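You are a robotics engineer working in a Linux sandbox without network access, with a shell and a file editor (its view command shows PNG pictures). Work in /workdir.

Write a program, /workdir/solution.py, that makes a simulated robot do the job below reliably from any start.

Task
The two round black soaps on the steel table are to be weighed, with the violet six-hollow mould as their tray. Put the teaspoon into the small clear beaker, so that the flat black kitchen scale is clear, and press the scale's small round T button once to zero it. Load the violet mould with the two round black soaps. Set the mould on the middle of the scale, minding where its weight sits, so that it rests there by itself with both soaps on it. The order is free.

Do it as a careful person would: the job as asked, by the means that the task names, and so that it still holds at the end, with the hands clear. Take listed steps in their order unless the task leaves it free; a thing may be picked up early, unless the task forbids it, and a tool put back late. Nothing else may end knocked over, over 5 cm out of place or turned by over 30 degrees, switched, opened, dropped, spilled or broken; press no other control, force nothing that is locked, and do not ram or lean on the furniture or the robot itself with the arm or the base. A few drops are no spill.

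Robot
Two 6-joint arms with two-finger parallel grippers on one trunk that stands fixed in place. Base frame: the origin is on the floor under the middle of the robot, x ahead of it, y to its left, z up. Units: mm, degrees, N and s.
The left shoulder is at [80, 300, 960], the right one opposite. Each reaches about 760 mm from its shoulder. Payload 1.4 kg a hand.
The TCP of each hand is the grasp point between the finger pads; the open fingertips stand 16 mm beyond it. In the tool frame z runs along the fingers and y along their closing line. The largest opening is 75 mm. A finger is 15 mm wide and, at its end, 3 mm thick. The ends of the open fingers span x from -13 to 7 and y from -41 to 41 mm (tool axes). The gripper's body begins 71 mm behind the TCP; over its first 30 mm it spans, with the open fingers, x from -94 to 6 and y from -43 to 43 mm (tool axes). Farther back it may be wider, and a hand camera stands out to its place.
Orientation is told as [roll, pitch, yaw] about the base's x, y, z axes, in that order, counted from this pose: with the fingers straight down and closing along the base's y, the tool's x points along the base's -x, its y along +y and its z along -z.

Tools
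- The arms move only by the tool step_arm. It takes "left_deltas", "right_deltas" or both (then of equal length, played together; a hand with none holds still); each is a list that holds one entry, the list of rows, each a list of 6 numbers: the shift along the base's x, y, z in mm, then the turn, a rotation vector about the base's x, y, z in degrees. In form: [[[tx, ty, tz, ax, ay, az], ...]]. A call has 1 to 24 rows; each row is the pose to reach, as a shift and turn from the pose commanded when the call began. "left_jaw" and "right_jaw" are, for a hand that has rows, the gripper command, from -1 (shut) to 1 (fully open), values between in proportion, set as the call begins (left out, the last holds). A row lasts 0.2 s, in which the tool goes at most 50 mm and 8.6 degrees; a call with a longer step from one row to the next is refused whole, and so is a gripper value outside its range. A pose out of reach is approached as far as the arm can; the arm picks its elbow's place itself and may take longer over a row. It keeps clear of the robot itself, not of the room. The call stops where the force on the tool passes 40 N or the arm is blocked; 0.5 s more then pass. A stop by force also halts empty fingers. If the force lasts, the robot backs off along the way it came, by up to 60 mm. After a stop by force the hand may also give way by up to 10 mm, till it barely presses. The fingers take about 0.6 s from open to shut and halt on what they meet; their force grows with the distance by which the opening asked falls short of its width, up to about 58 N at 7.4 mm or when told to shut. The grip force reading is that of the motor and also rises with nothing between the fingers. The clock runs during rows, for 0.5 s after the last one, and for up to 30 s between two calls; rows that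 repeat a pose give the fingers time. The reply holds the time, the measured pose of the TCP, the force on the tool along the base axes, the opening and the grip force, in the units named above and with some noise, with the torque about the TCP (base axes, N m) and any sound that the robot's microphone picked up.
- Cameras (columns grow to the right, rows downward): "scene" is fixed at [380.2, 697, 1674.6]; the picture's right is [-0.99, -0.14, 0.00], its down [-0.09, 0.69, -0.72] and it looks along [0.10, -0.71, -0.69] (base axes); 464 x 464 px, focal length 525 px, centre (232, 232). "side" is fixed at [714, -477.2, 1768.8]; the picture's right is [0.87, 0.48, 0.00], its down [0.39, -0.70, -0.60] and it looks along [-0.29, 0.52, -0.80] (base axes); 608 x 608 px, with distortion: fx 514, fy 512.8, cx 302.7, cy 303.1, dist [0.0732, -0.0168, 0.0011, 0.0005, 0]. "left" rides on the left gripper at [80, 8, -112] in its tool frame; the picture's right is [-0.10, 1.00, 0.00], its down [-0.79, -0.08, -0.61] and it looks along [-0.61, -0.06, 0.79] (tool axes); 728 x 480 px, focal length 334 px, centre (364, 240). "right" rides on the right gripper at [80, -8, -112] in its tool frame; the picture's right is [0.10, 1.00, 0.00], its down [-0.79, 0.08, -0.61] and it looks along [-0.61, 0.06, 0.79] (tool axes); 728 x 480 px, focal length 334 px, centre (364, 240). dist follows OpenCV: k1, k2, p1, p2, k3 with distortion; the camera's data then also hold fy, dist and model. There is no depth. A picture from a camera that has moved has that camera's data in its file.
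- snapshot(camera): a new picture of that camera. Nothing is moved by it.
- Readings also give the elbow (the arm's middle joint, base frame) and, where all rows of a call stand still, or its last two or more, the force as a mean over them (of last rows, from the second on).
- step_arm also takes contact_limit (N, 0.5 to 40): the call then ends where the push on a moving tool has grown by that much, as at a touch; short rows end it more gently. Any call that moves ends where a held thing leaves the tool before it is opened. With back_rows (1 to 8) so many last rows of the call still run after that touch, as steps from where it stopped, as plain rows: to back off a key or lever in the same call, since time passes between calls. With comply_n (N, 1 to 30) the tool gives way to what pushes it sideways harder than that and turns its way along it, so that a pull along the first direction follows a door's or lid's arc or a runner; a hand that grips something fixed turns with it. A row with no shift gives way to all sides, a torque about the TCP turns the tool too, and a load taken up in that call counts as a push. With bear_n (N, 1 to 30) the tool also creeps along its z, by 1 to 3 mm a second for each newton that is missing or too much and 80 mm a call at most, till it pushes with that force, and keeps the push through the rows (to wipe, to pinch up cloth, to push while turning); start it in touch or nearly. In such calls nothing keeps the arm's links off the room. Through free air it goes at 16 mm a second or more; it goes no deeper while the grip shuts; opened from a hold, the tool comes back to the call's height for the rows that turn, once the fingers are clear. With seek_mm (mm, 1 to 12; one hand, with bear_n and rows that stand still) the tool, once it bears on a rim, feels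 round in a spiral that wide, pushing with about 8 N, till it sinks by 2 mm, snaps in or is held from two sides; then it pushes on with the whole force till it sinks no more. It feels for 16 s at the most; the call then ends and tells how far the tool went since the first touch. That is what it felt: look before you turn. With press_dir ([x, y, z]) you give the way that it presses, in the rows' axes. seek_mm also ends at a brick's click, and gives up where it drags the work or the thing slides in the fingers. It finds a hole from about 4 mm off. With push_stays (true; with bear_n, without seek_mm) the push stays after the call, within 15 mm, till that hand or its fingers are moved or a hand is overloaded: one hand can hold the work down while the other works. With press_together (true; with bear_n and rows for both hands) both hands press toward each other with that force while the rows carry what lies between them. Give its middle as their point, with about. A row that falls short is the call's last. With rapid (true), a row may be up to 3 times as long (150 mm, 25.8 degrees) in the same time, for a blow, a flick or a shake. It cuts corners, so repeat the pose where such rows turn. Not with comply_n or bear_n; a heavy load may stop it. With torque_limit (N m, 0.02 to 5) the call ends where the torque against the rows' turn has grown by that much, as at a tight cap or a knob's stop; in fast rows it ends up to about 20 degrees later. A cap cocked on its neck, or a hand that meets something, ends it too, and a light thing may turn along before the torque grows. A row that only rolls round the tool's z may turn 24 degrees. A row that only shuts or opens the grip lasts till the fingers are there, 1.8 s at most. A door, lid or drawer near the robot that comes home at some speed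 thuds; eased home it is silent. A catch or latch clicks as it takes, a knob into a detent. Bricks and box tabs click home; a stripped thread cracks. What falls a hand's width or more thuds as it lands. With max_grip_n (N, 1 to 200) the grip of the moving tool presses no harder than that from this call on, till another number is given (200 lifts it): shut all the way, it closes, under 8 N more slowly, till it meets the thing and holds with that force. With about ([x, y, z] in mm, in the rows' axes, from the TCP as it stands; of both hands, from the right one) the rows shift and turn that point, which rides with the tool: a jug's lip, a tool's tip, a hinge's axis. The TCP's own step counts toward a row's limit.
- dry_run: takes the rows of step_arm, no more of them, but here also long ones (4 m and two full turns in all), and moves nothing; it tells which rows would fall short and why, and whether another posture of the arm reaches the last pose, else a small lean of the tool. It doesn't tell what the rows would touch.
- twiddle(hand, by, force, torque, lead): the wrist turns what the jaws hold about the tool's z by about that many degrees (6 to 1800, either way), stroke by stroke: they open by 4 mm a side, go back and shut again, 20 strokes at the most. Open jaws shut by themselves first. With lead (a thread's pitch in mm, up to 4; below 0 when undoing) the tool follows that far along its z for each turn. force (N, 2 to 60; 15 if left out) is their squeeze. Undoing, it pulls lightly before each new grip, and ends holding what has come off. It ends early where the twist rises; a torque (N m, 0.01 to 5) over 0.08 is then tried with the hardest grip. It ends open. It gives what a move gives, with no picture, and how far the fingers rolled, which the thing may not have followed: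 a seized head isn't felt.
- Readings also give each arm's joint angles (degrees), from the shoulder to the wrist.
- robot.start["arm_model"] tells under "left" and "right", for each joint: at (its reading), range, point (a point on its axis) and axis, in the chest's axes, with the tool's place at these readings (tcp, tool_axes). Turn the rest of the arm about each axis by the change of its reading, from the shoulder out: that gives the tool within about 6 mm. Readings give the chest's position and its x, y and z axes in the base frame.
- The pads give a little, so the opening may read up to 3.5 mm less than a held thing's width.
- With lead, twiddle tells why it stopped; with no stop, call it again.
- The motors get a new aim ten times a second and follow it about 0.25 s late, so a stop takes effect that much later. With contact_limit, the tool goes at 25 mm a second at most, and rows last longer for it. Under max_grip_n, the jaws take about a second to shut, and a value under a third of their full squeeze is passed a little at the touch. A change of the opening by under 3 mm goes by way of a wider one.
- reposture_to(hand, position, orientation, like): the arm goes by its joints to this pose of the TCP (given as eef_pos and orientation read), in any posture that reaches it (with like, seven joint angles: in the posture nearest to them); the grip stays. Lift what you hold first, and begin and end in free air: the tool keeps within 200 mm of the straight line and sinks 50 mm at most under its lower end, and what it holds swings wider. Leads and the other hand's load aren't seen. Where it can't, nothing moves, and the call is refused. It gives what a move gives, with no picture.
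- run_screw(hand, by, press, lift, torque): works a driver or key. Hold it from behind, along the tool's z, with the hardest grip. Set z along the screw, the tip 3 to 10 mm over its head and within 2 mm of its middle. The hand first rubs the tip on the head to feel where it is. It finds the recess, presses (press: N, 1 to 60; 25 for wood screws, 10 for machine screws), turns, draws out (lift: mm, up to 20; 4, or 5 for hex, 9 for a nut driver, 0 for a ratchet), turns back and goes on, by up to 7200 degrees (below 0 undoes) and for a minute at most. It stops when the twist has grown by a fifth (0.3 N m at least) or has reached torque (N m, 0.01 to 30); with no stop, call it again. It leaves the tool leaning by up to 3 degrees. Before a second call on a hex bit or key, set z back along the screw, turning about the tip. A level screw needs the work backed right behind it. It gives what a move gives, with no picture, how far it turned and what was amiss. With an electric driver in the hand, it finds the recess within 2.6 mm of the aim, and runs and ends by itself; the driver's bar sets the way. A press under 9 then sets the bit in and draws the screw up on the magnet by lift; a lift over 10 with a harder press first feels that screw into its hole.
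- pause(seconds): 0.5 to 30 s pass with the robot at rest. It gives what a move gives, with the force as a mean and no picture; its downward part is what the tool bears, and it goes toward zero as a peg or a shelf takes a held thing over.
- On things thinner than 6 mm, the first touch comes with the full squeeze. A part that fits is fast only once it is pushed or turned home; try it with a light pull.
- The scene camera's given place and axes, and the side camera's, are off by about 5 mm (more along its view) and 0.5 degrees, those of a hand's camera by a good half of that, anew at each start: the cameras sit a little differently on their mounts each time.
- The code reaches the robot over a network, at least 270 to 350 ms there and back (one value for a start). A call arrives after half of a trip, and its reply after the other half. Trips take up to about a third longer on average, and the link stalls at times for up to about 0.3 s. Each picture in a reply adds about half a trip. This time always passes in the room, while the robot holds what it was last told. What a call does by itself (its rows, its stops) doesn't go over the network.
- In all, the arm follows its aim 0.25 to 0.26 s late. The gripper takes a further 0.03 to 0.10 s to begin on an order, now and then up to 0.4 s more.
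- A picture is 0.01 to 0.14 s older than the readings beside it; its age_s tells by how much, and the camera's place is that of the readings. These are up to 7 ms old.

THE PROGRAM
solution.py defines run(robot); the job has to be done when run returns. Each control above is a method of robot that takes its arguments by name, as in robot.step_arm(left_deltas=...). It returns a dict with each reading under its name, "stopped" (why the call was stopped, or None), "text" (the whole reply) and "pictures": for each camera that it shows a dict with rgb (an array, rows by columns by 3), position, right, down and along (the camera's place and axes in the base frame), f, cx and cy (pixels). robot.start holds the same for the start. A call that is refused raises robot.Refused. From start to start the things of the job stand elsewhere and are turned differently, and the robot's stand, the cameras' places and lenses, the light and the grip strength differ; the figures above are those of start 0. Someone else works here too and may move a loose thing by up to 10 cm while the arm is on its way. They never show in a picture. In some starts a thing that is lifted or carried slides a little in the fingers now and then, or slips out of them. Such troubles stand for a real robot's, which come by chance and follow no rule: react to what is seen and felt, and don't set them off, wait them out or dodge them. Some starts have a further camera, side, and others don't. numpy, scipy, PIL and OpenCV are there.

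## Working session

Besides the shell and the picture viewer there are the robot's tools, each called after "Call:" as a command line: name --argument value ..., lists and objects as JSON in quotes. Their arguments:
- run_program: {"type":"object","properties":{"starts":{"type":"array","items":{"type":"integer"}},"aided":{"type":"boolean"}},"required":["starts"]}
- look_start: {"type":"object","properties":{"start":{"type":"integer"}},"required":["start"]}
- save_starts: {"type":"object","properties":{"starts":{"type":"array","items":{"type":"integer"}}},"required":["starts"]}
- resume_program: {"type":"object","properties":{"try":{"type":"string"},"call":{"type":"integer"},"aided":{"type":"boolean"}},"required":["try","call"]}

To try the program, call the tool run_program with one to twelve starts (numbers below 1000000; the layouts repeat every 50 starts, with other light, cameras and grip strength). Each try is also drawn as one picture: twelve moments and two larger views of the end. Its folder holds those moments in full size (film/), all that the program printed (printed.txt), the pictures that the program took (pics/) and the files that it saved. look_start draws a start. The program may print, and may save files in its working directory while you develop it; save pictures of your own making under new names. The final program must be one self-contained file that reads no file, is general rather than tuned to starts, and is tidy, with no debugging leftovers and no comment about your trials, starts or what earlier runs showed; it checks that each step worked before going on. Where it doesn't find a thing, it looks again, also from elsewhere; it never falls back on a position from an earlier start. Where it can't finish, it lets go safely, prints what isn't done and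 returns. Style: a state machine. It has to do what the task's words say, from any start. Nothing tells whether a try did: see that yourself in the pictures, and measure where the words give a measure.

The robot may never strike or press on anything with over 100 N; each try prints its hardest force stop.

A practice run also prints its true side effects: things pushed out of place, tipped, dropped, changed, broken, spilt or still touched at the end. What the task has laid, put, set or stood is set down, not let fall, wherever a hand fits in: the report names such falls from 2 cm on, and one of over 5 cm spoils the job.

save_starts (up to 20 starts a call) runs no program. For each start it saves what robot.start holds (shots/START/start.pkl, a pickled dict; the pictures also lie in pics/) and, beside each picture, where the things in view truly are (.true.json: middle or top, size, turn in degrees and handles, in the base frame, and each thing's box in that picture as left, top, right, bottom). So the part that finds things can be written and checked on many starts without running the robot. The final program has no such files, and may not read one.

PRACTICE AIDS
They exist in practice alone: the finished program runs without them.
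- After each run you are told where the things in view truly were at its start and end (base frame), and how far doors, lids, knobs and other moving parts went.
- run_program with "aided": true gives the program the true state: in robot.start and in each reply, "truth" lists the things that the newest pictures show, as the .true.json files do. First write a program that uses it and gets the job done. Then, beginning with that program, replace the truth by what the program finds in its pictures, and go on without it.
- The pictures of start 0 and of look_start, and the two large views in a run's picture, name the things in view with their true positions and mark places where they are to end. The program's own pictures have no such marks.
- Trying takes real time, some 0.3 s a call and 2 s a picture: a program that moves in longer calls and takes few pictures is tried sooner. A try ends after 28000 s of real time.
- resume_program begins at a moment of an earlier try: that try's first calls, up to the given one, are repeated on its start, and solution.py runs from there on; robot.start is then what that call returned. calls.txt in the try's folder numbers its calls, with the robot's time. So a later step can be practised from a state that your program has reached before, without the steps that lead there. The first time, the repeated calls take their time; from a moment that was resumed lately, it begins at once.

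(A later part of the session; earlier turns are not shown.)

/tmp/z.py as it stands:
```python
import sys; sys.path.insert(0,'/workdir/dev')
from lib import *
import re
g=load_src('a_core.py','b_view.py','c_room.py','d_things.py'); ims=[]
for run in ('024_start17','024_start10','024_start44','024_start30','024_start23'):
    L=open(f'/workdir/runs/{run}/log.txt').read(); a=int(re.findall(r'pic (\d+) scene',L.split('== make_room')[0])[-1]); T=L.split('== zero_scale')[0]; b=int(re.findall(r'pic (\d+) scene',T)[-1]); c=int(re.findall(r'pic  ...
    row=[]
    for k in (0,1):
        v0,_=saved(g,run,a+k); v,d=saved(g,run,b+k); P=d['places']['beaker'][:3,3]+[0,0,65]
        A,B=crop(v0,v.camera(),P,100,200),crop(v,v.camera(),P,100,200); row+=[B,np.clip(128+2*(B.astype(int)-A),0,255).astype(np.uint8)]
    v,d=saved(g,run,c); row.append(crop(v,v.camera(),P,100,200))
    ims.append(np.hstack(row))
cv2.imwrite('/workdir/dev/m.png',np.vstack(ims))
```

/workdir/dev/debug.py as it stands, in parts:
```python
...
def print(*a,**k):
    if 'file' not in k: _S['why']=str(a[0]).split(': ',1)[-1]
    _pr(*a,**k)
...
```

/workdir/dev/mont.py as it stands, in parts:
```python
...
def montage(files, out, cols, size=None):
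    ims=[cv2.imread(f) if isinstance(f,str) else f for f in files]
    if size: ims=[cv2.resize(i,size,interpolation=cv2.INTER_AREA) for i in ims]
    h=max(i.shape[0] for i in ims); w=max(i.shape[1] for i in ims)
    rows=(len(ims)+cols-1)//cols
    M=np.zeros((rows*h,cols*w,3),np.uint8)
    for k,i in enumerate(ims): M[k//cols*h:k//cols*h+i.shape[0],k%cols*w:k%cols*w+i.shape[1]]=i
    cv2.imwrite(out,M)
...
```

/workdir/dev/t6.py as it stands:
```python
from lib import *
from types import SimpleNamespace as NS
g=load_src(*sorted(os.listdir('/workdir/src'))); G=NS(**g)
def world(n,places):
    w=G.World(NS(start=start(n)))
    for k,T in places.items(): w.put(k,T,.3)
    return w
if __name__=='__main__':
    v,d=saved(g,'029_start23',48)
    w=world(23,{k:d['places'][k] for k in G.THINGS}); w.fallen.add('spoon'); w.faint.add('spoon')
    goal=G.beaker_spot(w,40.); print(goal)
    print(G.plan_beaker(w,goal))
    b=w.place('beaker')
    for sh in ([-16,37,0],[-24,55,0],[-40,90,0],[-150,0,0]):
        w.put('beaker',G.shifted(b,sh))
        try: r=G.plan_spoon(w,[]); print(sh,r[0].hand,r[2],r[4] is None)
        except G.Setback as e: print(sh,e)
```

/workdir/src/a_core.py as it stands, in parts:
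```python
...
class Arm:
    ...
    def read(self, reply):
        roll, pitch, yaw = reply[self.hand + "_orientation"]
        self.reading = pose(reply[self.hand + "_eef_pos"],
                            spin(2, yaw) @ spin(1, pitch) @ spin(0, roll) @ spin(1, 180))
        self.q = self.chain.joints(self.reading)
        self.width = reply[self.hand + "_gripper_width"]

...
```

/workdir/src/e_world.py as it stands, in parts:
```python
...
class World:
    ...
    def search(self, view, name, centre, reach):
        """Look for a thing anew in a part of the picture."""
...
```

```bash
cd /workdir; grep -n -A200 'clear_scale' runs/045_start27/log.txt | grep -vE 'ok (mould|soap|scale|beaker)|NO (mould|soap|scale|beaker)' | cut -d' ' -f2- | cut -c1-170 | head -150
```

```text
 42.2 c26 ===== clear_scale 
 42.2 c26    PLAN along,flip,pitch,lean [-30, 180, 40, -20] skew 0 relay 
 42.2 c26  -- take left spoon
 52.5 c27    l 9r [639.  91. 991.] tilt 44 miss [ 0.5 -2.   3.4] 0.6 w 26.3 F 14 mg 4 
 52.5 c28   pic 14 left
 52.5 c28       ok spoon 66/67=0.99 s2 err [ 7.4 -3.7] -0
 54.9 c29    l 3r [640.  92. 943.] tilt 44 miss [-0.8 -0.5 -4.2] 0.4 w 26.3 F 10 mg 7 
 56.3 c30    l 1r [640.  93. 947.] tilt 44 miss [-0.8  0.7 -0.8] 0.4 w 26.3 F 3 mg 10 
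 56.3 c31   pic 15 left
 56.3 c31       ok spoon 85/91=0.93 s1 err [ 7.1 -3.8] -0
 58.3 c32    l 1r [640.  92. 945.] tilt 44 miss [-1.  -0.3 -2.1] 0.5 w 26.3 F 2 mg 10 
 59.6 c33    l 1r [642.  92. 947.] tilt 44 miss [ 0.8  0.1 -0.5] 0.1 w 26.3 F 6 mg 10 
 61.3 c34    l 3r [643.  92. 940.] tilt 44 miss [ 1.7 -0.1  6. ] 0.5 w 26.3 F 9 mg 10 T
 63.7 c35    l 3r [644.  92. 939.] tilt 45 miss [ 3.5 -0.2  9.7] 1.5 w 20.3 F 3 mg 11 T [-0.   0.6  0.3  0.6  0.3  0.1] [-0.1  0.1  0.4  0.2 -0.   0.3]
 66.8 c36    l jaw 0 -> 0.2
 66.8 c36 ===== recover the spoon is not held well (0.2 mm)
 69.3 c37    l jaw 26 -> 26.1
 71.2 c38    l 4r [ 645.   92. 1001.] tilt 47 miss [-0.6 -0.   9. ] 1.1 w 26.1 F 8 mg 5  [-0.   1.4 -1.2  0.9 -0.1  0. ] [-0.1  0.6 -0.4  0.4 -0.1  0.3]
 75.3 c39    l 14r [ 289.  338. 1066.] tilt 12 miss [-2.5 -0.2 -0.9] 0.2 w 74.9 F 3 mg 4 
 75.3 c40   pic 16 scene
 75.3 c41   pic 17 side
 75.3 c41  -- find mould
 79.3 c42    r 8r [ 441. -158. 1048.] tilt 24 miss [-6.   2.5 -6.7] 1.2 w 74.9 F 6 mg 5 
 79.3 c43   pic 18 right
 79.3 c43  -- find scale
 82.7 c44    r 8r [ 294. -339. 1069.] tilt 15 miss [1.9 2.2 1.9] 0.4 w 74.9 F 0 mg 4 
 86.0 c45    l 11r [ 498.  126. 1046.] tilt 25 miss [-1.5 -1.6 -1.8] 0.5 w 74.9 F 2 mg 1 
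 86.0 c46   pic 19 left
 86.0 c46  -- find soap 1
 90.1 c47    l 11r [ 294.  343. 1069.] tilt 13 miss [2.7 4.  2.1] 0.6 w 74.9 F 5 mg 1 
 92.1 c48    r 4r [ 417. -324. 1059.] tilt 20 miss [3.6 3.2 0.6] 0.3 w 74.9 F 7 mg 5 
 92.1 c49   pic 20 right
 92.1 c49  -- find soap 2
 94.7 c50    r 4r [ 521. -329. 1046.] tilt 24 miss [ 0.2 -1.7 -5.5] 0.8 w 74.9 F 8 mg 6 
 94.7 c51   pic 21 right
 94.7 c51 ===== seek_spoon 
 98.0 c52    r 7r [ 296. -346. 1066.] tilt 15 miss [ 4.4 -4.2 -1.6] 0.4 w 74.9 F 4 mg 4 
101.5 c53    l 11r [ 565.  133. 1022.] tilt 35 miss [-4.6 -2.6 -1.2] 0.4 w 74.9 F 2 mg 4 
101.5 c54   pic 22 left
101.5 c54       cand spoon [(0.74, [633.0, 107.0, 918.0]), (0.53, [655.0, 86.0, 918.0]), (0.51, [687.0, 70.0, 900.0])]
101.5 c54       ok spoon 89/100=0.89 s0 err [ 8.5 -3. ] -0
101.5 c54 ===== clear_scale 
101.5 c54    PLAN along,flip,pitch,lean [-20, 180, 47, 0] skew 0 relay 
101.5 c54  -- take left spoon
115.1 c55    l 6r [641.  97. 974.] tilt 46 miss [-0.6 -3.8 -7.9] 1.1 w 32.0 F 9 mg 4 
115.1 c56   pic 23 left
115.1 c56       ok spoon 79/85=0.93 s1 err [ 8.  -3.1] 0
117.6 c57    l 1r [641. 100. 948.] tilt 47 miss [ -0.4  -0.5 -12.4] 1.0 w 27.3 F 10 mg 8  [ 0.1 -0.8 -0.7  0.5  0.2 -0. ] [ 0.2 -0.6 -0.3  0.2  0.3  0.1]
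119.4 c58    l 1r [641. 101. 960.] tilt 47 miss [-0.3  0.1 -0.4] 0.4 w 27.3 F 8 mg 8 
119.4 c59   pic 24 left
119.4 c59       ok spoon 79/93=0.85 s1 err [ 7.7 -3.1] 0
121.9 c60    l 1r [641. 100. 940.] tilt 47 miss [-0.3 -0.2 -2.1] 0.4 w 26.6 F 3 mg 10 
123.3 c61    l 1r [641. 101. 940.] tilt 47 miss [-0.2  0.8 -1.8] 0.4 w 26.6 F 2 mg 10 
124.6 c62    l 1r [641.  99. 942.] tilt 48 miss [ 0.4 -1.  -0.3] 0.2 w 26.6 F 9 mg 10 
126.4 c63    l 3r [643.  99. 934.] tilt 48 miss [ 1.7 -1.3  5.3] 0.5 w 26.6 F 6 mg 11 T
128.3 c64    l 2r [644. 100. 934.] tilt 49 miss [ 2.6 -0.3  7.6] 1.3 w 20.7 F 8 mg 11 T
131.2 c65    l jaw 0 -> 6.6
133.9 c66    !! stopped in row 4 (left hand): the held thing left the tool; the commanded pose is now the measured one []
133.9 c66    l 3r [647.  99. 967.] tilt 50 miss [ 2.7 -0.4  7.6] 1.1 w 0.1 F 2 mg 9 
133.9 c66 ===== recover the left arm was stopped: stopped in row 4 (left hand): the held thing left the tool; the commanded pose is now the measured one
136.1 c67    l jaw 26 -> 26.2
137.9 c68    l 4r [ 636.  103. 1007.] tilt 49 miss [-0.4 -0.3 -9.4] 1.4 w 26.2 F 9 mg 4  [ 0.1 -1.4  1.1 -1.1  0.2  0.1] [ 0.2 -0.6  0.4 -0.4  0.3  0.3]
141.5 c69    l 12r [ 288.  336. 1072.] tilt 13 miss [-3.1 -2.9  5.7] 0.5 w 75.1 F 4 mg 4 
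141.5 c70   pic 25 scene
141.5 c71   pic 26 side
141.5 c71  -- find mould
145.6 c72    r 8r [ 452. -158. 1056.] tilt 25 miss [5.6 2.1 1.5] 0.5 w 74.9 F 2 mg 6 
145.6 c73   pic 27 right
145.6 c73  -- find scale
149.1 c74    r 8r [ 293. -343. 1065.] tilt 14 miss [ 0.5 -0.4 -2.1] 0.1 w 74.9 F 3 mg 4 
152.4 c75    l 11r [ 497.  129. 1047.] tilt 25 miss [-2.6  1.6 -0.5] 0.5 w 75.1 F 11 mg 1 
152.4 c76   pic 28 left
152.4 c76  -- find soap 1
156.3 c77    l 10r [ 287.  344. 1065.] tilt 12 miss [-3.6  5.  -1.7] 0.6 w 75.1 F 2 mg 4 
158.2 c78    r 4r [ 414. -330. 1052.] tilt 19 miss [-0.3 -3.  -5.4] 0.8 w 74.9 F 2 mg 6 
158.2 c79   pic 29 right
158.2 c79  -- find soap 2
160.9 c80    r 4r [ 521. -326. 1051.] tilt 25 miss [-0.2  1.9 -0.2] 0.5 w 74.9 F 1 mg 5 
160.9 c81   pic 30 right
160.9 c81 ===== seek_spoon 
164.2 c82    r 7r [ 294. -343. 1065.] tilt 15 miss [ 2.3 -0.6 -2.6] 0.3 w 74.9 F 5 mg 4 
167.6 c83    l 11r [ 538.  138. 1046.] tilt 35 miss [-1.7 -2.3 -1.1] 0.4 w 75.1 F 2 mg 5 
167.6 c84   pic 31 left
167.6 c84       cand spoon [(0.69, [643.0, 107.0, 918.0]), (0.5, [686.0, 81.0, 900.0]), (0.47, [661.0, 90.0, 918.0])]
167.6 c84       ok spoon 87/100=0.87 s0 err [ 9.1 -3.3] -0
167.6 c84 ===== clear_scale 
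167.6 c84    PLAN along,flip,pitch,lean [-20, 180, 40, -20] skew -15 relay 
167.6 c84  -- take left spoon
179.1 c85    l 7r [643.  96. 988.] tilt 44 miss [ 0.8 -1.2  1.2] 0.2 w 41.9 F 16 mg 4 
179.1 c86   pic 32 left
179.1 c86       ok spoon 70/82=0.85 s2 err [ 8.2 -3.5] -0
181.6 c87    l 3r [647.  94. 942.] tilt 44 miss [-0.6 -0.4 -5.4] 0.5 w 32.4 F 9 mg 6 
182.9 c88    l 1r [647.  95. 949.] tilt 44 miss [-0.   0.6  1.3] 0.2 w 32.4 F 3 mg 9 
182.9 c89   pic 33 left
182.9 c89       ok spoon 92/100=0.92 s2 err [ 7.8 -3.5] -0
185.0 c90    l 1r [646.  95. 945.] tilt 44 miss [-1.1  0.4 -2.6] 0.2 w 32.4 F 14 mg 9 
186.3 c91    l 1r [646.  95. 946.] tilt 44 miss [-1.   0.3 -1.8] 0.2 w 32.4 F 4 mg 9 
187.6 c92    l 1r [648.  94. 951.] tilt 44 miss [ 0.8 -0.   3.2] 0.5 w 32.4 F 6 mg 9 
188.8 c93    l 1r [646.  95. 948.] tilt 44 miss [-0.7  0.1  0.3] 0.3 w 32.4 F 3 mg 9 
190.5 c94    l 3r [647.  93. 940.] tilt 44 miss [ 0.6 -1.2  5.3] 0.4 w 32.4 F 7 mg 9 T
192.5 c95    l 3r [649.  94. 938.] tilt 45 miss [ 2.2 -0.8  9.1] 1.3 w 20.5 F 3 mg 10 T [ 0.1  0.7 -0.   0.6  0.3  0.1] [0.2 0.2 0.4 0.3 0.3 0.3]
195.4 c96    l jaw 0 -> 0.4
195.4 c96 ===== recover the spoon is not held well (0.4 mm)
195.4 c96  -- set_down left
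196.9 c97    l 2r [647.  95. 952.] tilt 44 miss [-0.   0.8  2.7] 0.1 w 0.4 F 8 mg 8 
198.9 c98    l 4r [645.  95. 936.] tilt 43 miss [-1.7  0.4 -0.9] 0.7 w 0.4 F 2 mg 9 T
200.3 c99    l 1r [646.  95. 935.] tilt 44 miss [-0.4  0.9 -1.1] 0.4 w 0.4 F 7 mg 10 T
203.2 c100    l jaw 26 -> 26.0
205.3 c101    l 4r [648. 101. 993.] tilt 45 miss [0.6 1.9 3.6] 0.2 w 26.0 F 11 mg 4 
209.0 c102    l 13r [ 290.  335. 1068.] tilt 13 miss [-1.  -3.4  1.2] 0.0 w 74.5 F 4 mg 4 
209.0 c103   pic 34 scene
209.0 c104   pic 35 side
209.0 c104 ===== seek_spoon 
213.4 c105    l 10r [ 537.  140. 1046.] tilt 35 miss [-5.7  0.2 -0.6] 0.3 w 74.5 F 3 mg 4 
213.4 c106   pic 36 left
213.4 c106       cand spoon [(0.44, [553.0, 17.0, 918.0]), (0.43, [565.0, -1.0, 900.0]), (0.43, [686.0, 113.0, 900.0])]
219.5 c107    l 2r [ 499.  128. 1043.] tilt 25 miss [ 0.2 -0.2 -2.1] 0.5 w 74.5 F 7 mg 6 
219.5 c108   pic 37 left
219.5 c108       cand spoon [(0.5, [529.0, 14.0, 918.0]), (0.48, [522.0, 16.0, 918.0]), (0.47, [541.0, -1.0, 900.0])]
219.5 c108       NO spoon 37/95=0.39 s1 err [-123.7 -107.7] -153
227.7 c109    l 5r [ 485.   83. 1030.] tilt 29 miss [ 2.6 -0.4 -7.4] 0.8 w 74.5 F 8 mg 7 
227.7 c110   pic 38 left
227.7 c110       cand spoon [(0.44, [688.0, 128.0, 900.0]), (0.35, [486.0, 62.0, 918.0]), (0.35, [659.0, 117.0, 918.0])]
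236.2 c111    l 5r [ 575.  130. 1022.] tilt 36 miss [2.1 0.9 5.8] 1.2 w 74.5 F 2 mg 7 
236.2 c112   pic 39 left
240.6 c113    l 12r [ 291.  338. 1065.] tilt 12 miss [ 0.2 -0.7 -1.3] 0.0 w 74.5 F 5 mg 4 
240.6 c114   pic 40 scene
240.6 c115   pic 41 side
240.6 c115    spot_spoon False
240.6 c115 end
```

```bash
cd /workdir; ls runs/045_start27 runs/045_start27/pics | head -80 | tr '\n' ' '; cat dev/z.py dev/mont.py; sed -n '/^class Arm/,$p' src/a_core.py
```

```text
runs/045_start27: calls.txt film film.png log.txt pics printed.txt solution.py v001.pkl v002.pkl v003.pkl v004.pkl v005.pkl v006.pkl v007.pkl v008.pkl v009.pkl v010.pkl v011.pkl v012.pkl v013.pkl v014.pkl v015.pkl v016.pkl v017.pkl v018.pkl v019.pkl v020.pkl v021.pkl v022.pkl v023.pkl v024.pkl v025.pkl v026.pkl v027.pkl v028.pkl v029.pkl v030.pkl v031.pkl v032.pkl v033.pkl v034.pkl v035.pkl v036.pkl v037.pkl v038.pkl v039.pkl v040.pkl v041.pkl  runs/045_start27/pics: 000_left.json 000_left.png 000_right.json 000_right.png 000_scene.json 000_scene.png 000_side.json 000_side.png 006_scene.json 006_scene.png 007_side.json 007_side.png 009_left.json 009_left.png 011_scene.json 011_scene.png 012_side.json 012_side.png 014_left.json 014_left.png 017_left.json 017_left.png 021_right.json 021_right.png 022_scene.json 022_scene.png 023_side.json 023_side.png 025_right.json import sys,glob,json,cv2,numpy as np
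from mont import montage
d=glob.glob(f'/workdir/runs/{sys.argv[1]}')[0]; P=np.array(eval(sys.argv[2]),float); ims=[]
for a in sys.argv[3:]:
    f=glob.glob(d+f'/{"film" if a[0]=="f" else "pics"}/{a.lstrip("f")}_*.png')[0]; j=d+'/pics/000_scene.json' if a[0]=='f' else f[:-3]+'json'
    c=json.load(open(j)); q=np.array([c[k] for k in('right','down','along')])@(P-c['position']); u=q[:2]/q[2]*c['f']+[c['cx'],c['cy']]; k=q[2]/c['f']*1.05
    t=cv2.warpAffine(cv2.imread(f),np.array([[k,0,130-k*u[0]],[0,k,130-k*u[1]]]),(260,260),flags=cv2.INTER_CUBIC); cv2.putText(t,f.split('/')[-1][:-4],(4,14),0,.5,(0,255,0)); ims.append(t)
montage(ims,'m.png',5)
import sys, cv2, numpy as np
def montage(files, out, cols, size=None):
    ims=[cv2.imread(f) if isinstance(f,str) else f for f in files]
    if size: ims=[cv2.resize(i,size,interpolation=cv2.INTER_AREA) for i in ims]
    h=max(i.shape[0] for i in ims); w=max(i.shape[1] for i in ims)
    rows=(len(ims)+cols-1)//cols
    M=np.zeros((rows*h,cols*w,3),np.uint8)
    for k,i in enumerate(ims): M[k//cols*h:k//cols*h+i.shape[0],k%cols*w:k%cols*w+i.shape[1]]=i
    cv2.imwrite(out,M)
if __name__=='__main__':
    montage(sys.argv[3:],sys.argv[1],int(sys.argv[2]))
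class Arm:
    """One arm: where its hand truly is, and moves that make up for the friction of its joints."""

    FRICTION = np.array([0.18, 0.55, 0.42, 0.36, 0.28, 0.26])
    STIFFNESS = np.array([80.0, 80, 80, 10, 10, 10])
    PLAY = [0.6, 0.6, 0.6, 0.1, 0.1, 0.12]
    SAG = [0.7, 0.7, 1.6, 1.0]

    def __init__(self, robot, belief, hand):
        self.robot, self.belief, self.hand = robot, belief, hand
        self.chain = Chain(robot.start, hand)
        self.read(robot.start)
        self.aim, self.lag = self.q, np.zeros(6)
        self.load, self.held, self.parked = NO_LOAD, None, False
        self.mount, self.reply, self.clicks = None, None, 0
        belief.set(hand + " joints", 0, [1.0, 1.0, 1.0, 2.0, 2.2, 2.8])
        belief.set(hand + " base", 0, [4, 4, 3, 0.3, 0.3, 0.1])
        belief.set(hand + " sag", self.SAG, [0.6, 1.0, 1.0, 1.0])
        belief.set(hand + " tool", 0, [1.5, 1.5, 1.5])
        belief.set(hand + " play", 0, self.PLAY)
        belief.set(hand + " mount", 0, [3, 3, 3, 0.25, 0.25, 0.25])
        self.errors = [hand + part for part in (" joints", " base", " sag", " tool", " play")]

    def read(self, reply):
        roll, pitch, yaw = reply[self.hand + "_orientation"]
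        self.reading = pose(reply[self.hand + "_eef_pos"],
                            spin(2, yaw) @ spin(1, pitch) @ spin(0, roll) @ spin(1, 180))
        self.q = self.chain.joints(self.reading)
        self.width = reply[self.hand + "_gripper_width"]

    def true_pose(self, q=None, x=None):
        q = self.q if q is None else q
        joints, base, sag, tool, play = (self.belief.get(name, x) for name in self.errors)
        arms = apply(self.chain.tool(q), [-43, 0, -110])[..., None, :] - self.chain.skeleton(q)
        plane = spin(2, q[..., 0])
        swing_axis = (plane @ spin(1, q[..., 1:4].sum(-1)))[..., 0]
        bend = np.zeros(q.shape)
        bend[..., 1:4] = (arms[..., :3, :] * plane[..., None, :, 0]).sum(-1) / [1000, 1000, 200] * sag[:3]
        bend[..., 4] = (np.cross(arms[..., 3, :], -Z) * swing_axis).sum(-1) / 200 * sag[3]
        T = shifted(self.chain.tool(q + joints + bend), -self.chain.base)
        return nudged(pose(self.chain.base + base[:3], turn(base[3:])) @ T @ pose(tool), play)

    def joints_for(self, target, rounds=3):
        """The joint readings at which the hand truly is at the target."""
        q = self.chain.joints(target)
        for _ in range(rounds):
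            q = self.chain.joints(target @ inverse(self.true_pose(q)) @ self.chain.tool(q))
        return q

    def margin(self, targets):
        return self.chain.margin(self.joints_for(targets, 1))

    def raised(self, T, height, margin=4.0):
        """The pose T higher up, and drawn in toward the shoulder as far as the joints ask for."""
        inward = unit((self.chain.base - T[:3, 3]) * [1, 1, 0])
        poses = shifted(T, height * Z + np.arange(0, 2 * height, 3)[:, None] * inward)
        return poses[np.minimum(self.margin(poses), margin).argmax()]

    def step(self, rows, **options):
        if "jaw" in options:
            options[self.hand + "_jaw"] = float(np.clip(options.pop("jaw") / 37.5 - 1, -1, 1))
        before, self.parked = self.reading, False
        self.reply = self.robot.step_arm(**{self.hand + "_deltas": [np.round(rows, 3).tolist()]}, **options)
        self.read(self.reply)
        self.clicks += "click" in self.reply["text"]
        way = twist_between(before, self.reading)
        keep = np.exp(-(np.linalg.norm(way[:3]) + 4 * np.linalg.norm(way[3:])) / 150)
        self.belief.fade(self.hand + " play", keep, self.PLAY)
        return self.reply["stopped"]

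    def droop(self, q):
        """How far the load in the hand bends each joint."""
        weight, centre = self.load
        steps = np.vstack([np.zeros(6), np.eye(6) * 0.01])
        heights = apply(self.chain.tool(q + steps), centre)[:, 2]
        return weight * np.degrees(np.degrees((heights[1:] - heights[0]) / 10)) / self.STIFFNESS

    def rows_to(self, aims):
        """The aims, with more between them where a step is too long for one row."""
        rows = [self.aim]
        for aim in aims:
            way = twist_between(*self.chain.tool(np.array([rows[-1], aim])))
            rows += list(np.linspace(rows[-1], aim, int(length(way) / 44) + 2)[1:])
        return rows[1:]

    def follow(self, path, touching=False, **options):
        """Play joint readings, one a row. Tells why the arm was stopped, if it was.

        Each joint is sent ahead by its friction and its droop. What still remains
        in free air is made up for from then on."""
        last, lag, aims = self.q, self.lag, []
        for q in path:
            share = np.clip((q - last) / 0.08, -1, 1)
            lag, last = lag + share ** 2 * (np.sign(share) * self.FRICTION - lag), q
            aims.append(self.chain.within(q + lag + self.droop(q), 1.0))
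        aims = self.rows_to(aims)
        for first in range(0, len(aims), 23):
            part, begin = aims[first:first + 23], self.chain.tool(self.aim)
            stopped = self.step([twist_between(begin, self.chain.tool(aim)) for aim in part + part[-1:]], **options)
            if stopped:
                self.aim, self.lag = self.q, np.zeros(6)
                return stopped
            self.aim = part[-1]
        lag = self.aim - self.droop(self.q) - self.q
        self.lag = np.clip(lag, -self.FRICTION, self.FRICTION)
        if not touching:
            self.aim = self.aim - 0.8 * (lag - self.lag)
        return None

    def line_to(self, target, speed):
        """Joint readings along the straight way to a true pose, at so many mm a row."""
        begin, end = self.reading, self.joints_for(target)
        if self.chain.margin(end) < -4:
            raise Setback(f"the {self.hand} hand does not reach that far")
        end = self.chain.tool(end)
        return self.chain.joints(poses_between(begin, end, int(length(twist_between(begin, end)) / speed) + 2)[1:])

    def go(self, path, **options):
        stopped = self.follow(path, **options)
        if stopped:
            raise Setback(f"the {self.hand} arm was stopped: {stopped}")

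    def move(self, target, speed, **options):
        self.go(self.line_to(target, speed), **options)

    def settle(self, target, speed=20.0, within=1.2):
        for _ in range(4):
            self.move(target, speed)
            miss = twist_between(self.true_pose(), target)
            if np.linalg.norm(miss[:3]) < within and np.linalg.norm(miss[3:]) < 1.2:
                break

    def set_jaw(self, width, **options):
        self.step([np.zeros(6)] * 5, jaw=width, **options)
```

View /workdir/runs/045_start27/film.png

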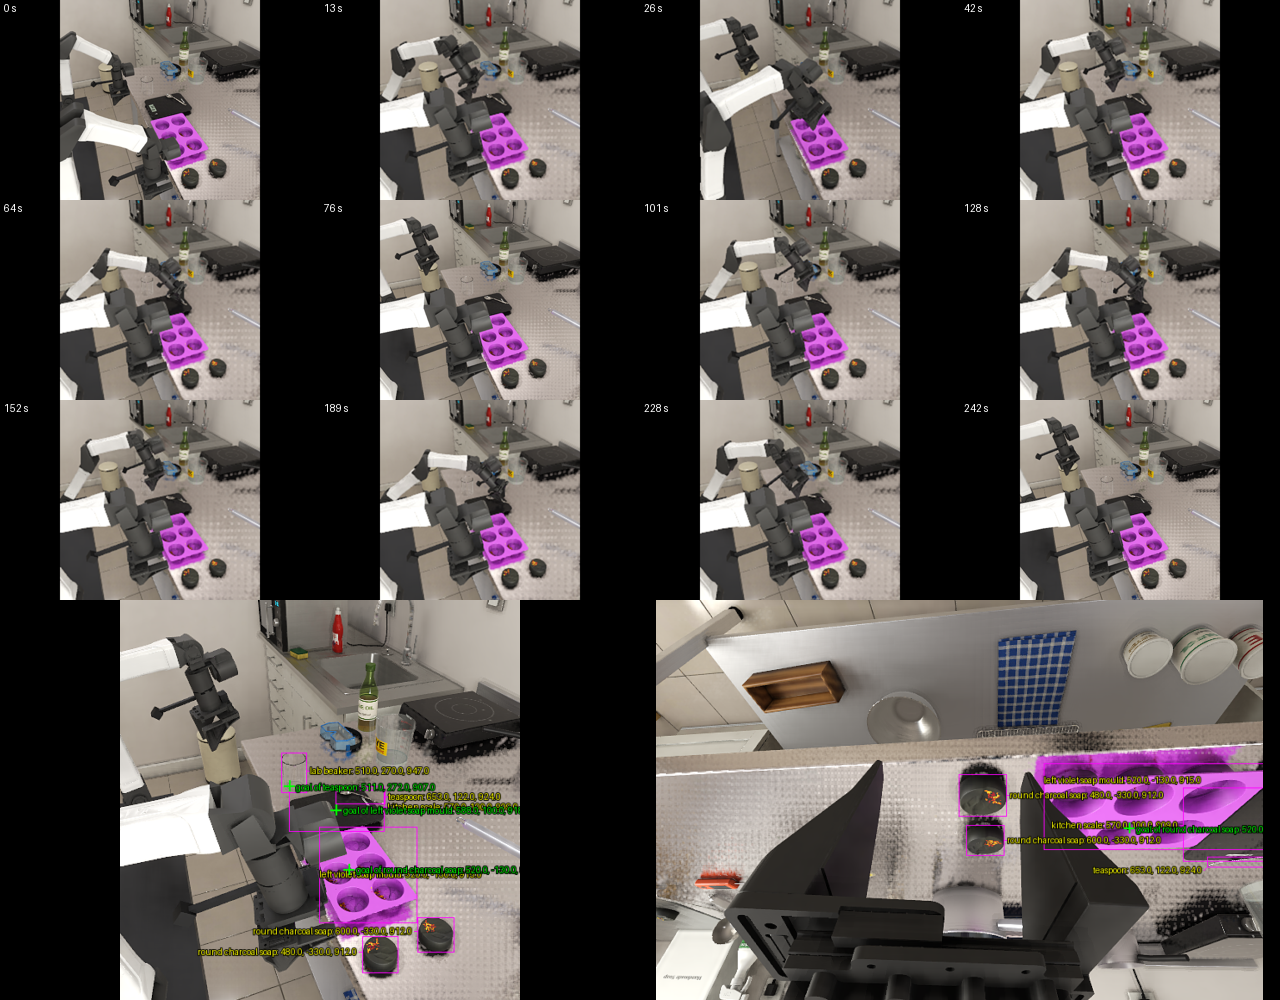

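```bash
cd /workdir/dev; ls ../runs/045_start27/pics | grep left.png | tr '\n' ' '; python3 - <<'E'
from mont import montage
import glob
fs=sorted(glob.glob('/workdir/runs/045_start27/pics/*_left.png'))
n=[int(f.split('/')[-1][:3]) for f in fs]
import cv2
pick=[f for f,k in zip(fs,n) if k in(31,59,89,106,108,110,112)] 
print(pick)
ims=[]
for f in pick:
    i=cv2.imread(f); cv2.putText(i,f.split('/')[-1],(5,20),0,.7,(0,255,0),2); ims.append(i)
montage(ims,'m.png',3,size=(546,360))
E
```

```text
000_left.png 009_left.png 014_left.png 017_left.png 032_left.png 035_left.png 038_left.png 058_left.png 069_left.png 072_left.png 075_left.png 096_left.png 105_left.png 108_left.png 111_left.png 130_left.png 132_left.png 135_left.png 137_left.png ['/workdir/runs/045_start27/pics/108_left.png']
```

```bash
cd /workdir/dev; python3 - <<'E'
from mont import montage
import glob,cv2
ims=[]
for k in (38,72,111,130,132,137):
    f=f'/workdir/runs/045_start27/pics/{k:03d}_left.png'
    i=cv2.imread(f); cv2.putText(i,f.split('/')[-1],(5,20),0,.7,(0,255,0),2); ims.append(i)
montage(ims,'m.png',2)
E
```

```text
(no output)
```

View /workdir/dev/m.png

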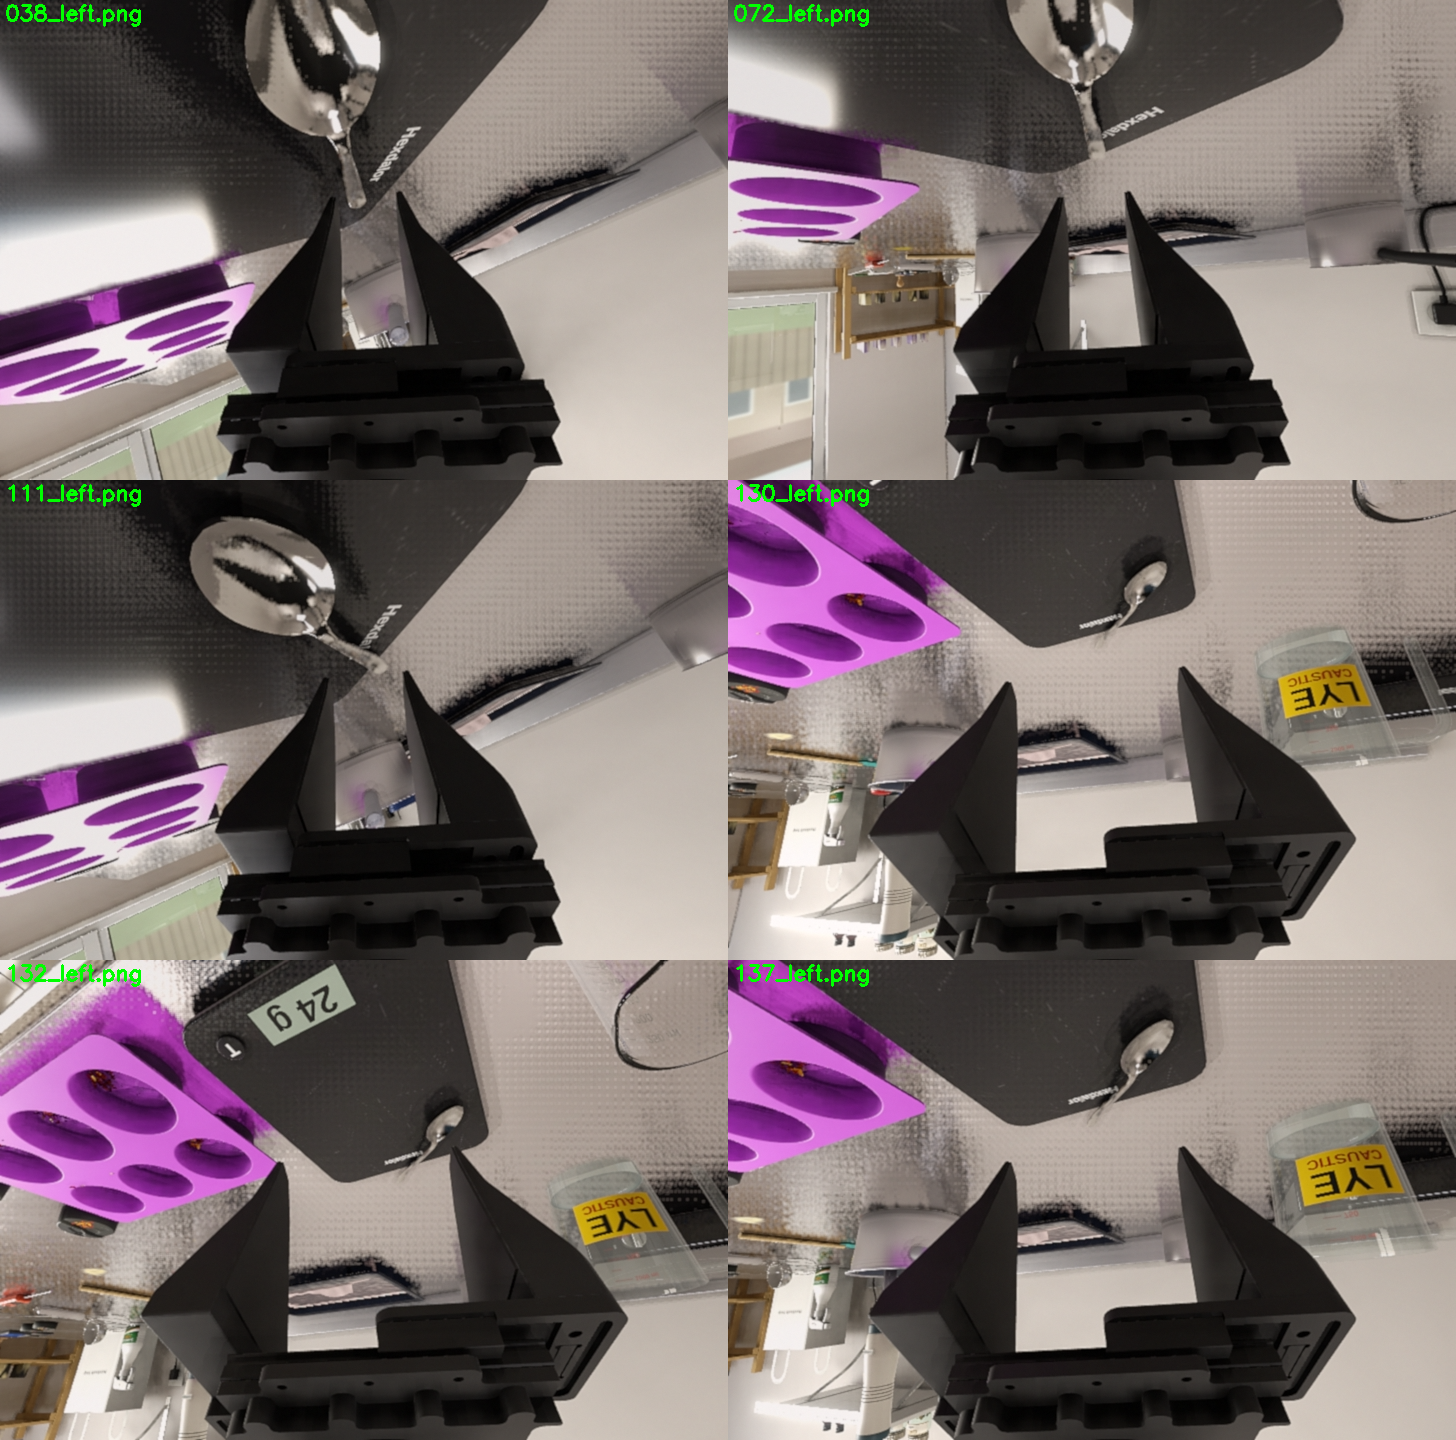

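```bash
cd /workdir/dev; cat > gs.py <<'E'
import glob,re,collections,sys
R=[]
for f in sorted(glob.glob('/workdir/runs/*/log.txt')):
    run=f.split('/')[-2]
    if int(run[:3])<int(sys.argv[1]): continue
    L=open(f).read().split('\n'); fell=False
    for i,l in enumerate(L):
        if 'DROP spoon' in l or 'SWING' in l or 'spot_spoon' in l: fell=True
        m=re.search(r'PLAN along,flip,pitch,lean \[(.*)\] skew (-?\d+)(.*)',l)
        if not m or fell: continue
        a,fl,p,le=map(int,m[1].split(',')); w=None; out='ok'; n=0
        for l2 in L[i+1:]:
            j=re.search(r'jaw 0 -> (\S+)',l2)
            if j and w is None: w=float(j[1])
            if w is not None and re.search(r' [lr] \d+r ',l2): n+=1
            if 'DROP' in l2 or 'SWING' in l2: break
            if 'recover' in l2: out='pre' if w is None else 'miss' if w<1.1 else f'slip{min(n,2)}'; break
            if '=====' in l2 and 'insert_spoon' not in l2: break
        if out!='pre': R.append((run,a,fl,p,le,int(m[2]),'over' in m[3],w,out))
print(len(R),collections.Counter(r[-1] for r in R))
for name,key in (('along,|lean|',lambda r:(r[1],abs(r[4]))),('pitch',lambda r:r[3]),('skew',lambda r:abs(r[5]))):
    D=collections.defaultdict(collections.Counter)
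    for r in R: D[key(r)][r[-1]]+=1
    print(name); [print('  ',k,dict(v)) for k,v in sorted(D.items())]
for r in R:
    if r[-1] in('miss','slip0','slip1'): print(r)
E
python3 gs.py 22; cat spot1.py | head -30
```

```text
251 Counter({'ok': 200, 'slip2': 25, 'miss': 15, 'slip1': 11})
along,|lean|
   (-40, 0) {'ok': 26, 'miss': 4}
   (-40, 5) {'slip1': 1, 'ok': 1, 'slip2': 1}
   (-40, 10) {'miss': 1}
   (-30, 0) {'ok': 12, 'slip2': 2, 'slip1': 1}
   (-30, 10) {'slip2': 1, 'ok': 18, 'slip1': 3}
   (-30, 20) {'slip2': 1, 'ok': 7, 'miss': 3}
   (-20, 0) {'ok': 21, 'slip2': 2, 'slip1': 2}
   (-20, 10) {'ok': 30, 'slip2': 2}
   (-20, 20) {'ok': 42, 'slip1': 3, 'miss': 2, 'slip2': 2}
   (-5, 0) {'ok': 8, 'slip2': 1}
   (-5, 10) {'ok': 7, 'slip2': 8, 'slip1': 1}
   (-5, 20) {'ok': 28, 'miss': 5, 'slip2': 5}
pitch
   -20 {'slip2': 6, 'miss': 1, 'ok': 30, 'slip1': 2}
   -12 {'ok': 17}
   -5 {'ok': 9, 'slip2': 1}
   0 {'ok': 1}
   2 {'ok': 14, 'slip2': 1}
   10 {'miss': 1, 'ok': 12, 'slip1': 6, 'slip2': 2}
   17 {'slip2': 1, 'miss': 1, 'ok': 8}
   20 {'slip2': 2}
   25 {'ok': 1}
   30 {'ok': 4, 'miss': 1}
   32 {'ok': 13}
   40 {'miss': 6, 'ok': 66, 'slip2': 9, 'slip1': 1}
   45 {'ok': 3}
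   47 {'ok': 19, 'miss': 1, 'slip2': 1, 'slip1': 2}
   50 {'ok': 3, 'slip2': 2}
   55 {'miss': 4}
skew
   0 {'ok': 166, 'miss': 4, 'slip1': 10, 'slip2': 11}
   15 {'slip2': 7, 'ok': 17, 'miss': 1}
   30 {'ok': 15, 'miss': 4, 'slip2': 5, 'slip1': 1}
   45 {'miss': 6, 'slip2': 2, 'ok': 2}
('022_start10', -5, 180, -20, -20, -30, False, 0.0, 'miss')
('022_start10', -5, 0, 40, -20, -45, False, 0.2, 'miss')
('022_start2', -5, 180, 40, -20, 0, False, 0.0, 'miss')
('022_start23', -5, 0, 10, 20, 30, False, 0.1, 'miss')
('022_start26', -40, 180, -20, -5, 0, False, 6.6, 'slip1')
('022_start30', -5, 0, 30, -20, -45, False, 0.0, 'miss')
('024_start2', -20, 180, 10, -20, 0, False, 1.9, 'slip1')
('024_start26', -40, 0, 55, 0, -30, False, 0.2, 'miss')
('024_start26', -20, 0, 47, -20, -45, False, 0.3, 'miss')
('024_start26', -40, 0, 55, 0, -45, False, 0.1, 'miss')
('024_start26', -40, 0, 55, 10, -45, False, 0.0, 'miss')
('024_start26', -40, 0, 55, 0, -45, False, 0.0, 'miss')
('024_start30', -40, 0, 40, 0, -30, False, 0.0, 'miss')
('027_start104', -30, 0, 40, 0, 0, False, 7.1, 'slip1')
('027_start32', -20, 180, 10, 20, 0, False, 2.1, 'slip1')
('027_start32', -30, 180, 17, -20, 0, False, 0.1, 'miss')
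('033_start23', -5, 180, 47, 10, -30, False, 5.5, 'slip1')
('035_start133', -20, 180, 10, 20, 0, False, 2.3, 'slip1')
('035_start137', -30, 180, 10, 10, 0, False, 1.7, 'slip1')
('035_start137', -30, 180, 10, 10, 0, False, 6.8, 'slip1')
('043_start164', -20, 180, -20, 0, 0, False, 6.8, 'slip1')
('044_start177', -30, 180, 40, -20, 0, False, 0.1, 'miss')
('045_start27', -30, 180, 40, -20, 0, False, 0.2, 'miss')
('045_start27', -20, 180, 47, 0, 0, False, 6.6, 'slip1')
('045_start27', -20, 180, 40, -20, -15, False, 0.4, 'miss')
('045_start31', -30, 180, 10, 10, 0, False, 6.9, 'slip1')
from hang import *
globals().update({k:v for k,v in g.items() if not k.startswith('__') and k not in('G',)})
C=[]; seen=set()
for f in sorted(glob.glob('/workdir/runs/0[2-4]?_start*/log.txt')):
    run=f.split('/')[-2]; L=open(f).read(); P=[(m.start(),int(m[1]),m[2]) for m in re.finditer(r'pic (\d+) (scene|side)',L)]
    if int(run[:3])<24: continue
    cams={c for _,_,c in P}; F={c:n for _,n,c in P[:len(cams)]}
    for m in re.finditer('spot_spoon',L):
        ns={c:n for p,n,c in P if p<m.start()}; ds={c:saved(g,run,n) for c,n in ns.items()}
        t=[d['truth']['teaspoon'][0] for v,d in ds.values() if 'teaspoon' in d['truth']]
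        if not t or t[0]['centre'][2]>915 or (run,tuple(np.round(np.array(t[0]['centre'])/12))) in seen: continue
        seen.add((run,tuple(np.round(np.array(t[0]['centre'])/12)))); C.append((run,ds,{c:saved(g,run,n)[0] for c,n in F.items()},t[0]))
def mk(ds,F,cams):
    d=ds['scene'][1]; w=World.__new__(World); w.belief=Belief(); w.belief.set('table',900,[.01]); w.arms={}; w.known=set(); w.fallen=set(); w.faint=set(); w.looks={}; w.spoon_spots=[]
    for n in('scale','mould','beaker'): w.put(n,d['places'][n],.3)
    w.fixed={c:ds[c][0] for c in cams if c in ds}; w.first={c:F[c] for c in cams if c in ds}; return w
def spot(w,mode):
    centre, (half_x, half_y) = WORK_AREA
    grid = centre + np.moveaxis(np.mgrid[-half_x:half_x:2, -half_y:half_y:2, 2:3], 0, -1)[:, :, 0]
    grid[..., 2] += w.ground(grid, "spoon")
    change, yaws = w.change(grid).astype(np.float32), KINDS["spoon"].yaws
    if mode>=1: change*=w.over('scale',grid)>0
    scores = np.ones((len(yaws), *change.shape), np.float32) * (w.over("scale", grid) > 0)
    if mode>=2: scores*=w.over('beaker',grid)>0
    for score, yaw in zip(scores, yaws):
        for stencil in spoon_stencils(yaw):
            score *= np.maximum(cv2.filter2D(change, -1, stencil), 0) ** 0.5
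    return grid,scores.max(0)
if __name__=='__main__':
  for run,ds,F,t in C:
```

```bash
cd /workdir/dev; head -12 hang.py; grep -n "def saved" -A14 *.py | head -30; ls ../shots | tr '\n' ' '; cat ../src/c_room.py
```

```text
from t6 import *
import re
def tri(d,obs,P=np.array([485,286,990.])):
    A=np.zeros((3,3)); b=np.zeros(3)
    for a,t in obs:
        c=json.load(open(glob.glob(f'{d}/pics/{a}_*.json')[0])); R=np.array([c[k] for k in('right','down','along')]); q=R@(P-c['position']); k=q[2]/c['f']*1.05
        r=G.unit(np.r_[q[:2]/q[2]+(np.array(t)-130)/k/c['f'],1]@R); M=np.eye(3)-np.outer(r,r); A+=M; b+=M@c['position']
    return np.linalg.solve(A,b)
def hovers(pat):
    for f in sorted(glob.glob(f'/workdir/runs/{pat}/log.txt')):
        run=f.split('/')[-2]; L=open(f).read().split('\n'); plan=w=None
        first=[int(m[1]) for l in L if (m:=re.search(r'pic (\d+) (scene|side)',l))][:2]
lib.py:46:def saved(g,run,n):
lib.py-47-    d=pickle.load(open(f'/workdir/runs/{run}/v{n:03d}.pkl','rb'))
lib.py-48-    v=g['View'].__new__(g['View']); v.__dict__.update({k:d[k] for k in('focal','centre','distortion')}); v.rgb=cv2.imdecode(d['rgb'],1).astype(np.float32); v.free=cv2.imdecode(d['free'],0)
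lib.py-49-    v.features={}; v.camera=lambda x=None,c=d['cam']: c; v.arm=None
lib.py-50-    return v,d
lib.py-51-def world_of(g,d,views=()):
lib.py-52-    w=g['World'].__new__(g['World']); w.belief=g['Belief'](); w.belief.set('table',900,[.01]); w.arms={}; w.known=set(); w.fallen=set(); w.faint=set()
lib.py-53-    for n in g['THINGS']:
lib.py-54-        if n in d['places'] and (n in d['known']): w.put(n,d['places'][n],.3)
lib.py-55-    for v in views: v.belief=w.belief; v.errors=[]
lib.py-56-    return w
0 1 10 11 12 13 14 15 17 18 19 2 20 21 22 23 24 25 26 27 28 29 3 30 31 32 33 34 35 36 37 38 39 4 40 41 42 43 44 45 46 47 48 49 5 6 7 8 9 

# ---------------------------------------------------------------- keeping clear

#         half length, half width, corner radius, height
SIZES = {"scale": (110, 85, 20, 18), "mould": (86, 125.5, 12, 30), "beaker": (37, 37, 37, 95),
         "soap": (32.5, 32.5, 32.5, 24), "spoon": (70, 14, 14, 14), "handle": (58, 58, 58, 135)}
HOLLOWED = {"beaker": {"wall": 4}, "handle": {"floor": 90}}


def gap_to(size, points, wall=np.inf, floor=-np.inf):
    """Signed distance from points, in a thing's frame, to the upright prism that holds it, or to its wall."""
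    half_x, half_y, radius, height = size
    dx, dy = np.abs(points[..., 0]) - half_x + radius, np.abs(points[..., 1]) - half_y + radius
    aside = np.hypot(np.maximum(dx, 0), np.maximum(dy, 0)) + np.minimum(np.maximum(dx, dy), 0) - radius
    aside, above = np.maximum(aside, -aside - wall), np.maximum(points[..., 2] - height, floor - points[..., 2])
    return np.hypot(np.maximum(aside, 0), np.maximum(above, 0)) + np.minimum(np.maximum(aside, above), 0)


def beads(first, last, count):
    """A row of balls, each given as x, y, z, radius."""
    return np.linspace(first, last, count)


def fingertip_balls(width):
    return np.array([[x, side * (width / 2 + 1.5), z, 1.5] for side in (-1, 1)
                     for x, z in ((5.5, 14.5), (-5, 14.5), (5.5, 2), (-15, 2))])


def hand_balls(width):
    """The hand behind its fingertips, with its camera and wrist."""
    half = width / 2
    side = np.vstack([beads([4, half + 3, -10, 3], [-2, half + 13, -52, 10], 4),
                      beads([-21, half + 3, -10, 3], [-30, half + 5, -22, 4], 2),
                      beads([-45, half + 6, -34, 6], [-84, half + 8, -56, 10], 3),
                      beads([-14, 28, -78, 22], [-74, 28, -78, 22], 3)])
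    return np.vstack([side, side * [1, -1, 1, 1], beads([-44, 0, -115, 45], [-44, 0, -175, 48], 2),
                      beads([25, 0, -102, 9], [62, 0, -112, 9], 3), beads([88, -6, -118, 15], [88, 6, -118, 15], 2)])


class Room:
    """The table and the things on it, each a frame and a kind."""

    def __init__(self, table, solids):
        self.table, self.solids = table, [(inverse(frame), kind) for frame, kind in solids]

    def distance(self, points):
        least = points[..., 2] - self.table
        for into, kind in self.solids:
            inside = points @ into[:3, :3].T + into[:3, 3]
            least = np.minimum(least, gap_to(SIZES[kind], inside, **HOLLOWED.get(kind, {})))
        return least

    def gap(self, T, balls):
        """Least distance to anything from balls that ride on the poses T."""
        return (self.distance(apply(T, balls[:, :3])) - balls[:, 3]).min(-1)


def moved_balls(T, balls):
    return np.c_[apply(T, balls[:, :3]), balls[:, 3]]


def combinations(*choices):
    return [column.ravel() for column in np.meshgrid(*choices, indexing="ij")]


def whole_hand(width):
    return np.vstack([fingertip_balls(width), hand_balls(width)])


def joint_line(arm, first, last, speed):
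    """Joint readings after first up to last, at about so many mm a row."""
    poses = arm.chain.tool(np.linspace(first, last, 9))
    longest = max(length(twist_between(a, b)) for a, b in zip(poses, poses[1:]))
    return np.linspace(first, last, int(8 * longest / speed) + 2)[1:]


def route(arm, goal, room, balls, speed):
    """The joint readings along the shortest way to a true pose that keeps well clear."""
    def stops(T):
        return [[]] + [[arm.chain.within(arm.joints_for(arm.raised(T, by)), 2.5)] for by in (30, 60, 110, 180)]

    end, best = arm.chain.within(arm.joints_for(goal), 1.5), (-np.inf, None)
    for first, second in product(stops(arm.true_pose()), stops(goal)):
        corners = [arm.q, *first, *second, end]
        path = np.vstack([joint_line(arm, a, b, speed) for a, b in zip(corners, corners[1:])])
        gaps = room.gap(arm.true_pose(np.vstack([arm.q, path])), balls)
        steps = np.arange(len(gaps))
        wanted = np.minimum(28, np.minimum(gaps[0] + 8 * steps, gaps[-1] + 8 * steps[::-1]))
        merit = (gaps - wanted).min() - 0.15 * len(path)
        if merit > best[0]:
            best = merit, path
    return best[1]


def strain(arm, room, balls, *poses):
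    """For each set of hand poses: 0 if all are easy, more near a joint's end or a thing, inf if one can't be."""
    margin = np.min([arm.margin(T) for T in poses], 0)
    gap, near = np.zeros(margin.shape), margin > 2
    gap[near] = np.min([room.gap(T[near], balls) for T in poses], 0)
    return np.where(gap > 2, np.maximum(8 - margin, 0) + np.maximum(10 - gap, 0), np.inf)


def viewpoint(arm, point, room, balls, swing, distance):
    """A hand pose whose camera has the point in the clear part of its picture, from about swing to the side."""
    turned, tilt, away = combinations(np.arange(-60, 61, 15), np.arange(0, 46, 5), distance + np.arange(-40, 281, 40))
    R = hand_turn(heading(point - arm.chain.base) + turned, tilt)
    T = pinch(point, R, [80, 0, -112] + away[:, None] * unit(np.array([-0.35, 0, 1])))
    cost = np.abs(turned - swing) * 0.6 + np.abs(tilt - 12) + np.abs(away - distance) * 0.15
    cost += 50 * np.maximum(5 - arm.margin(T), 0) + 10 * np.maximum(35 - room.gap(T, balls), 0)
    return T[cost.argmin()]
```

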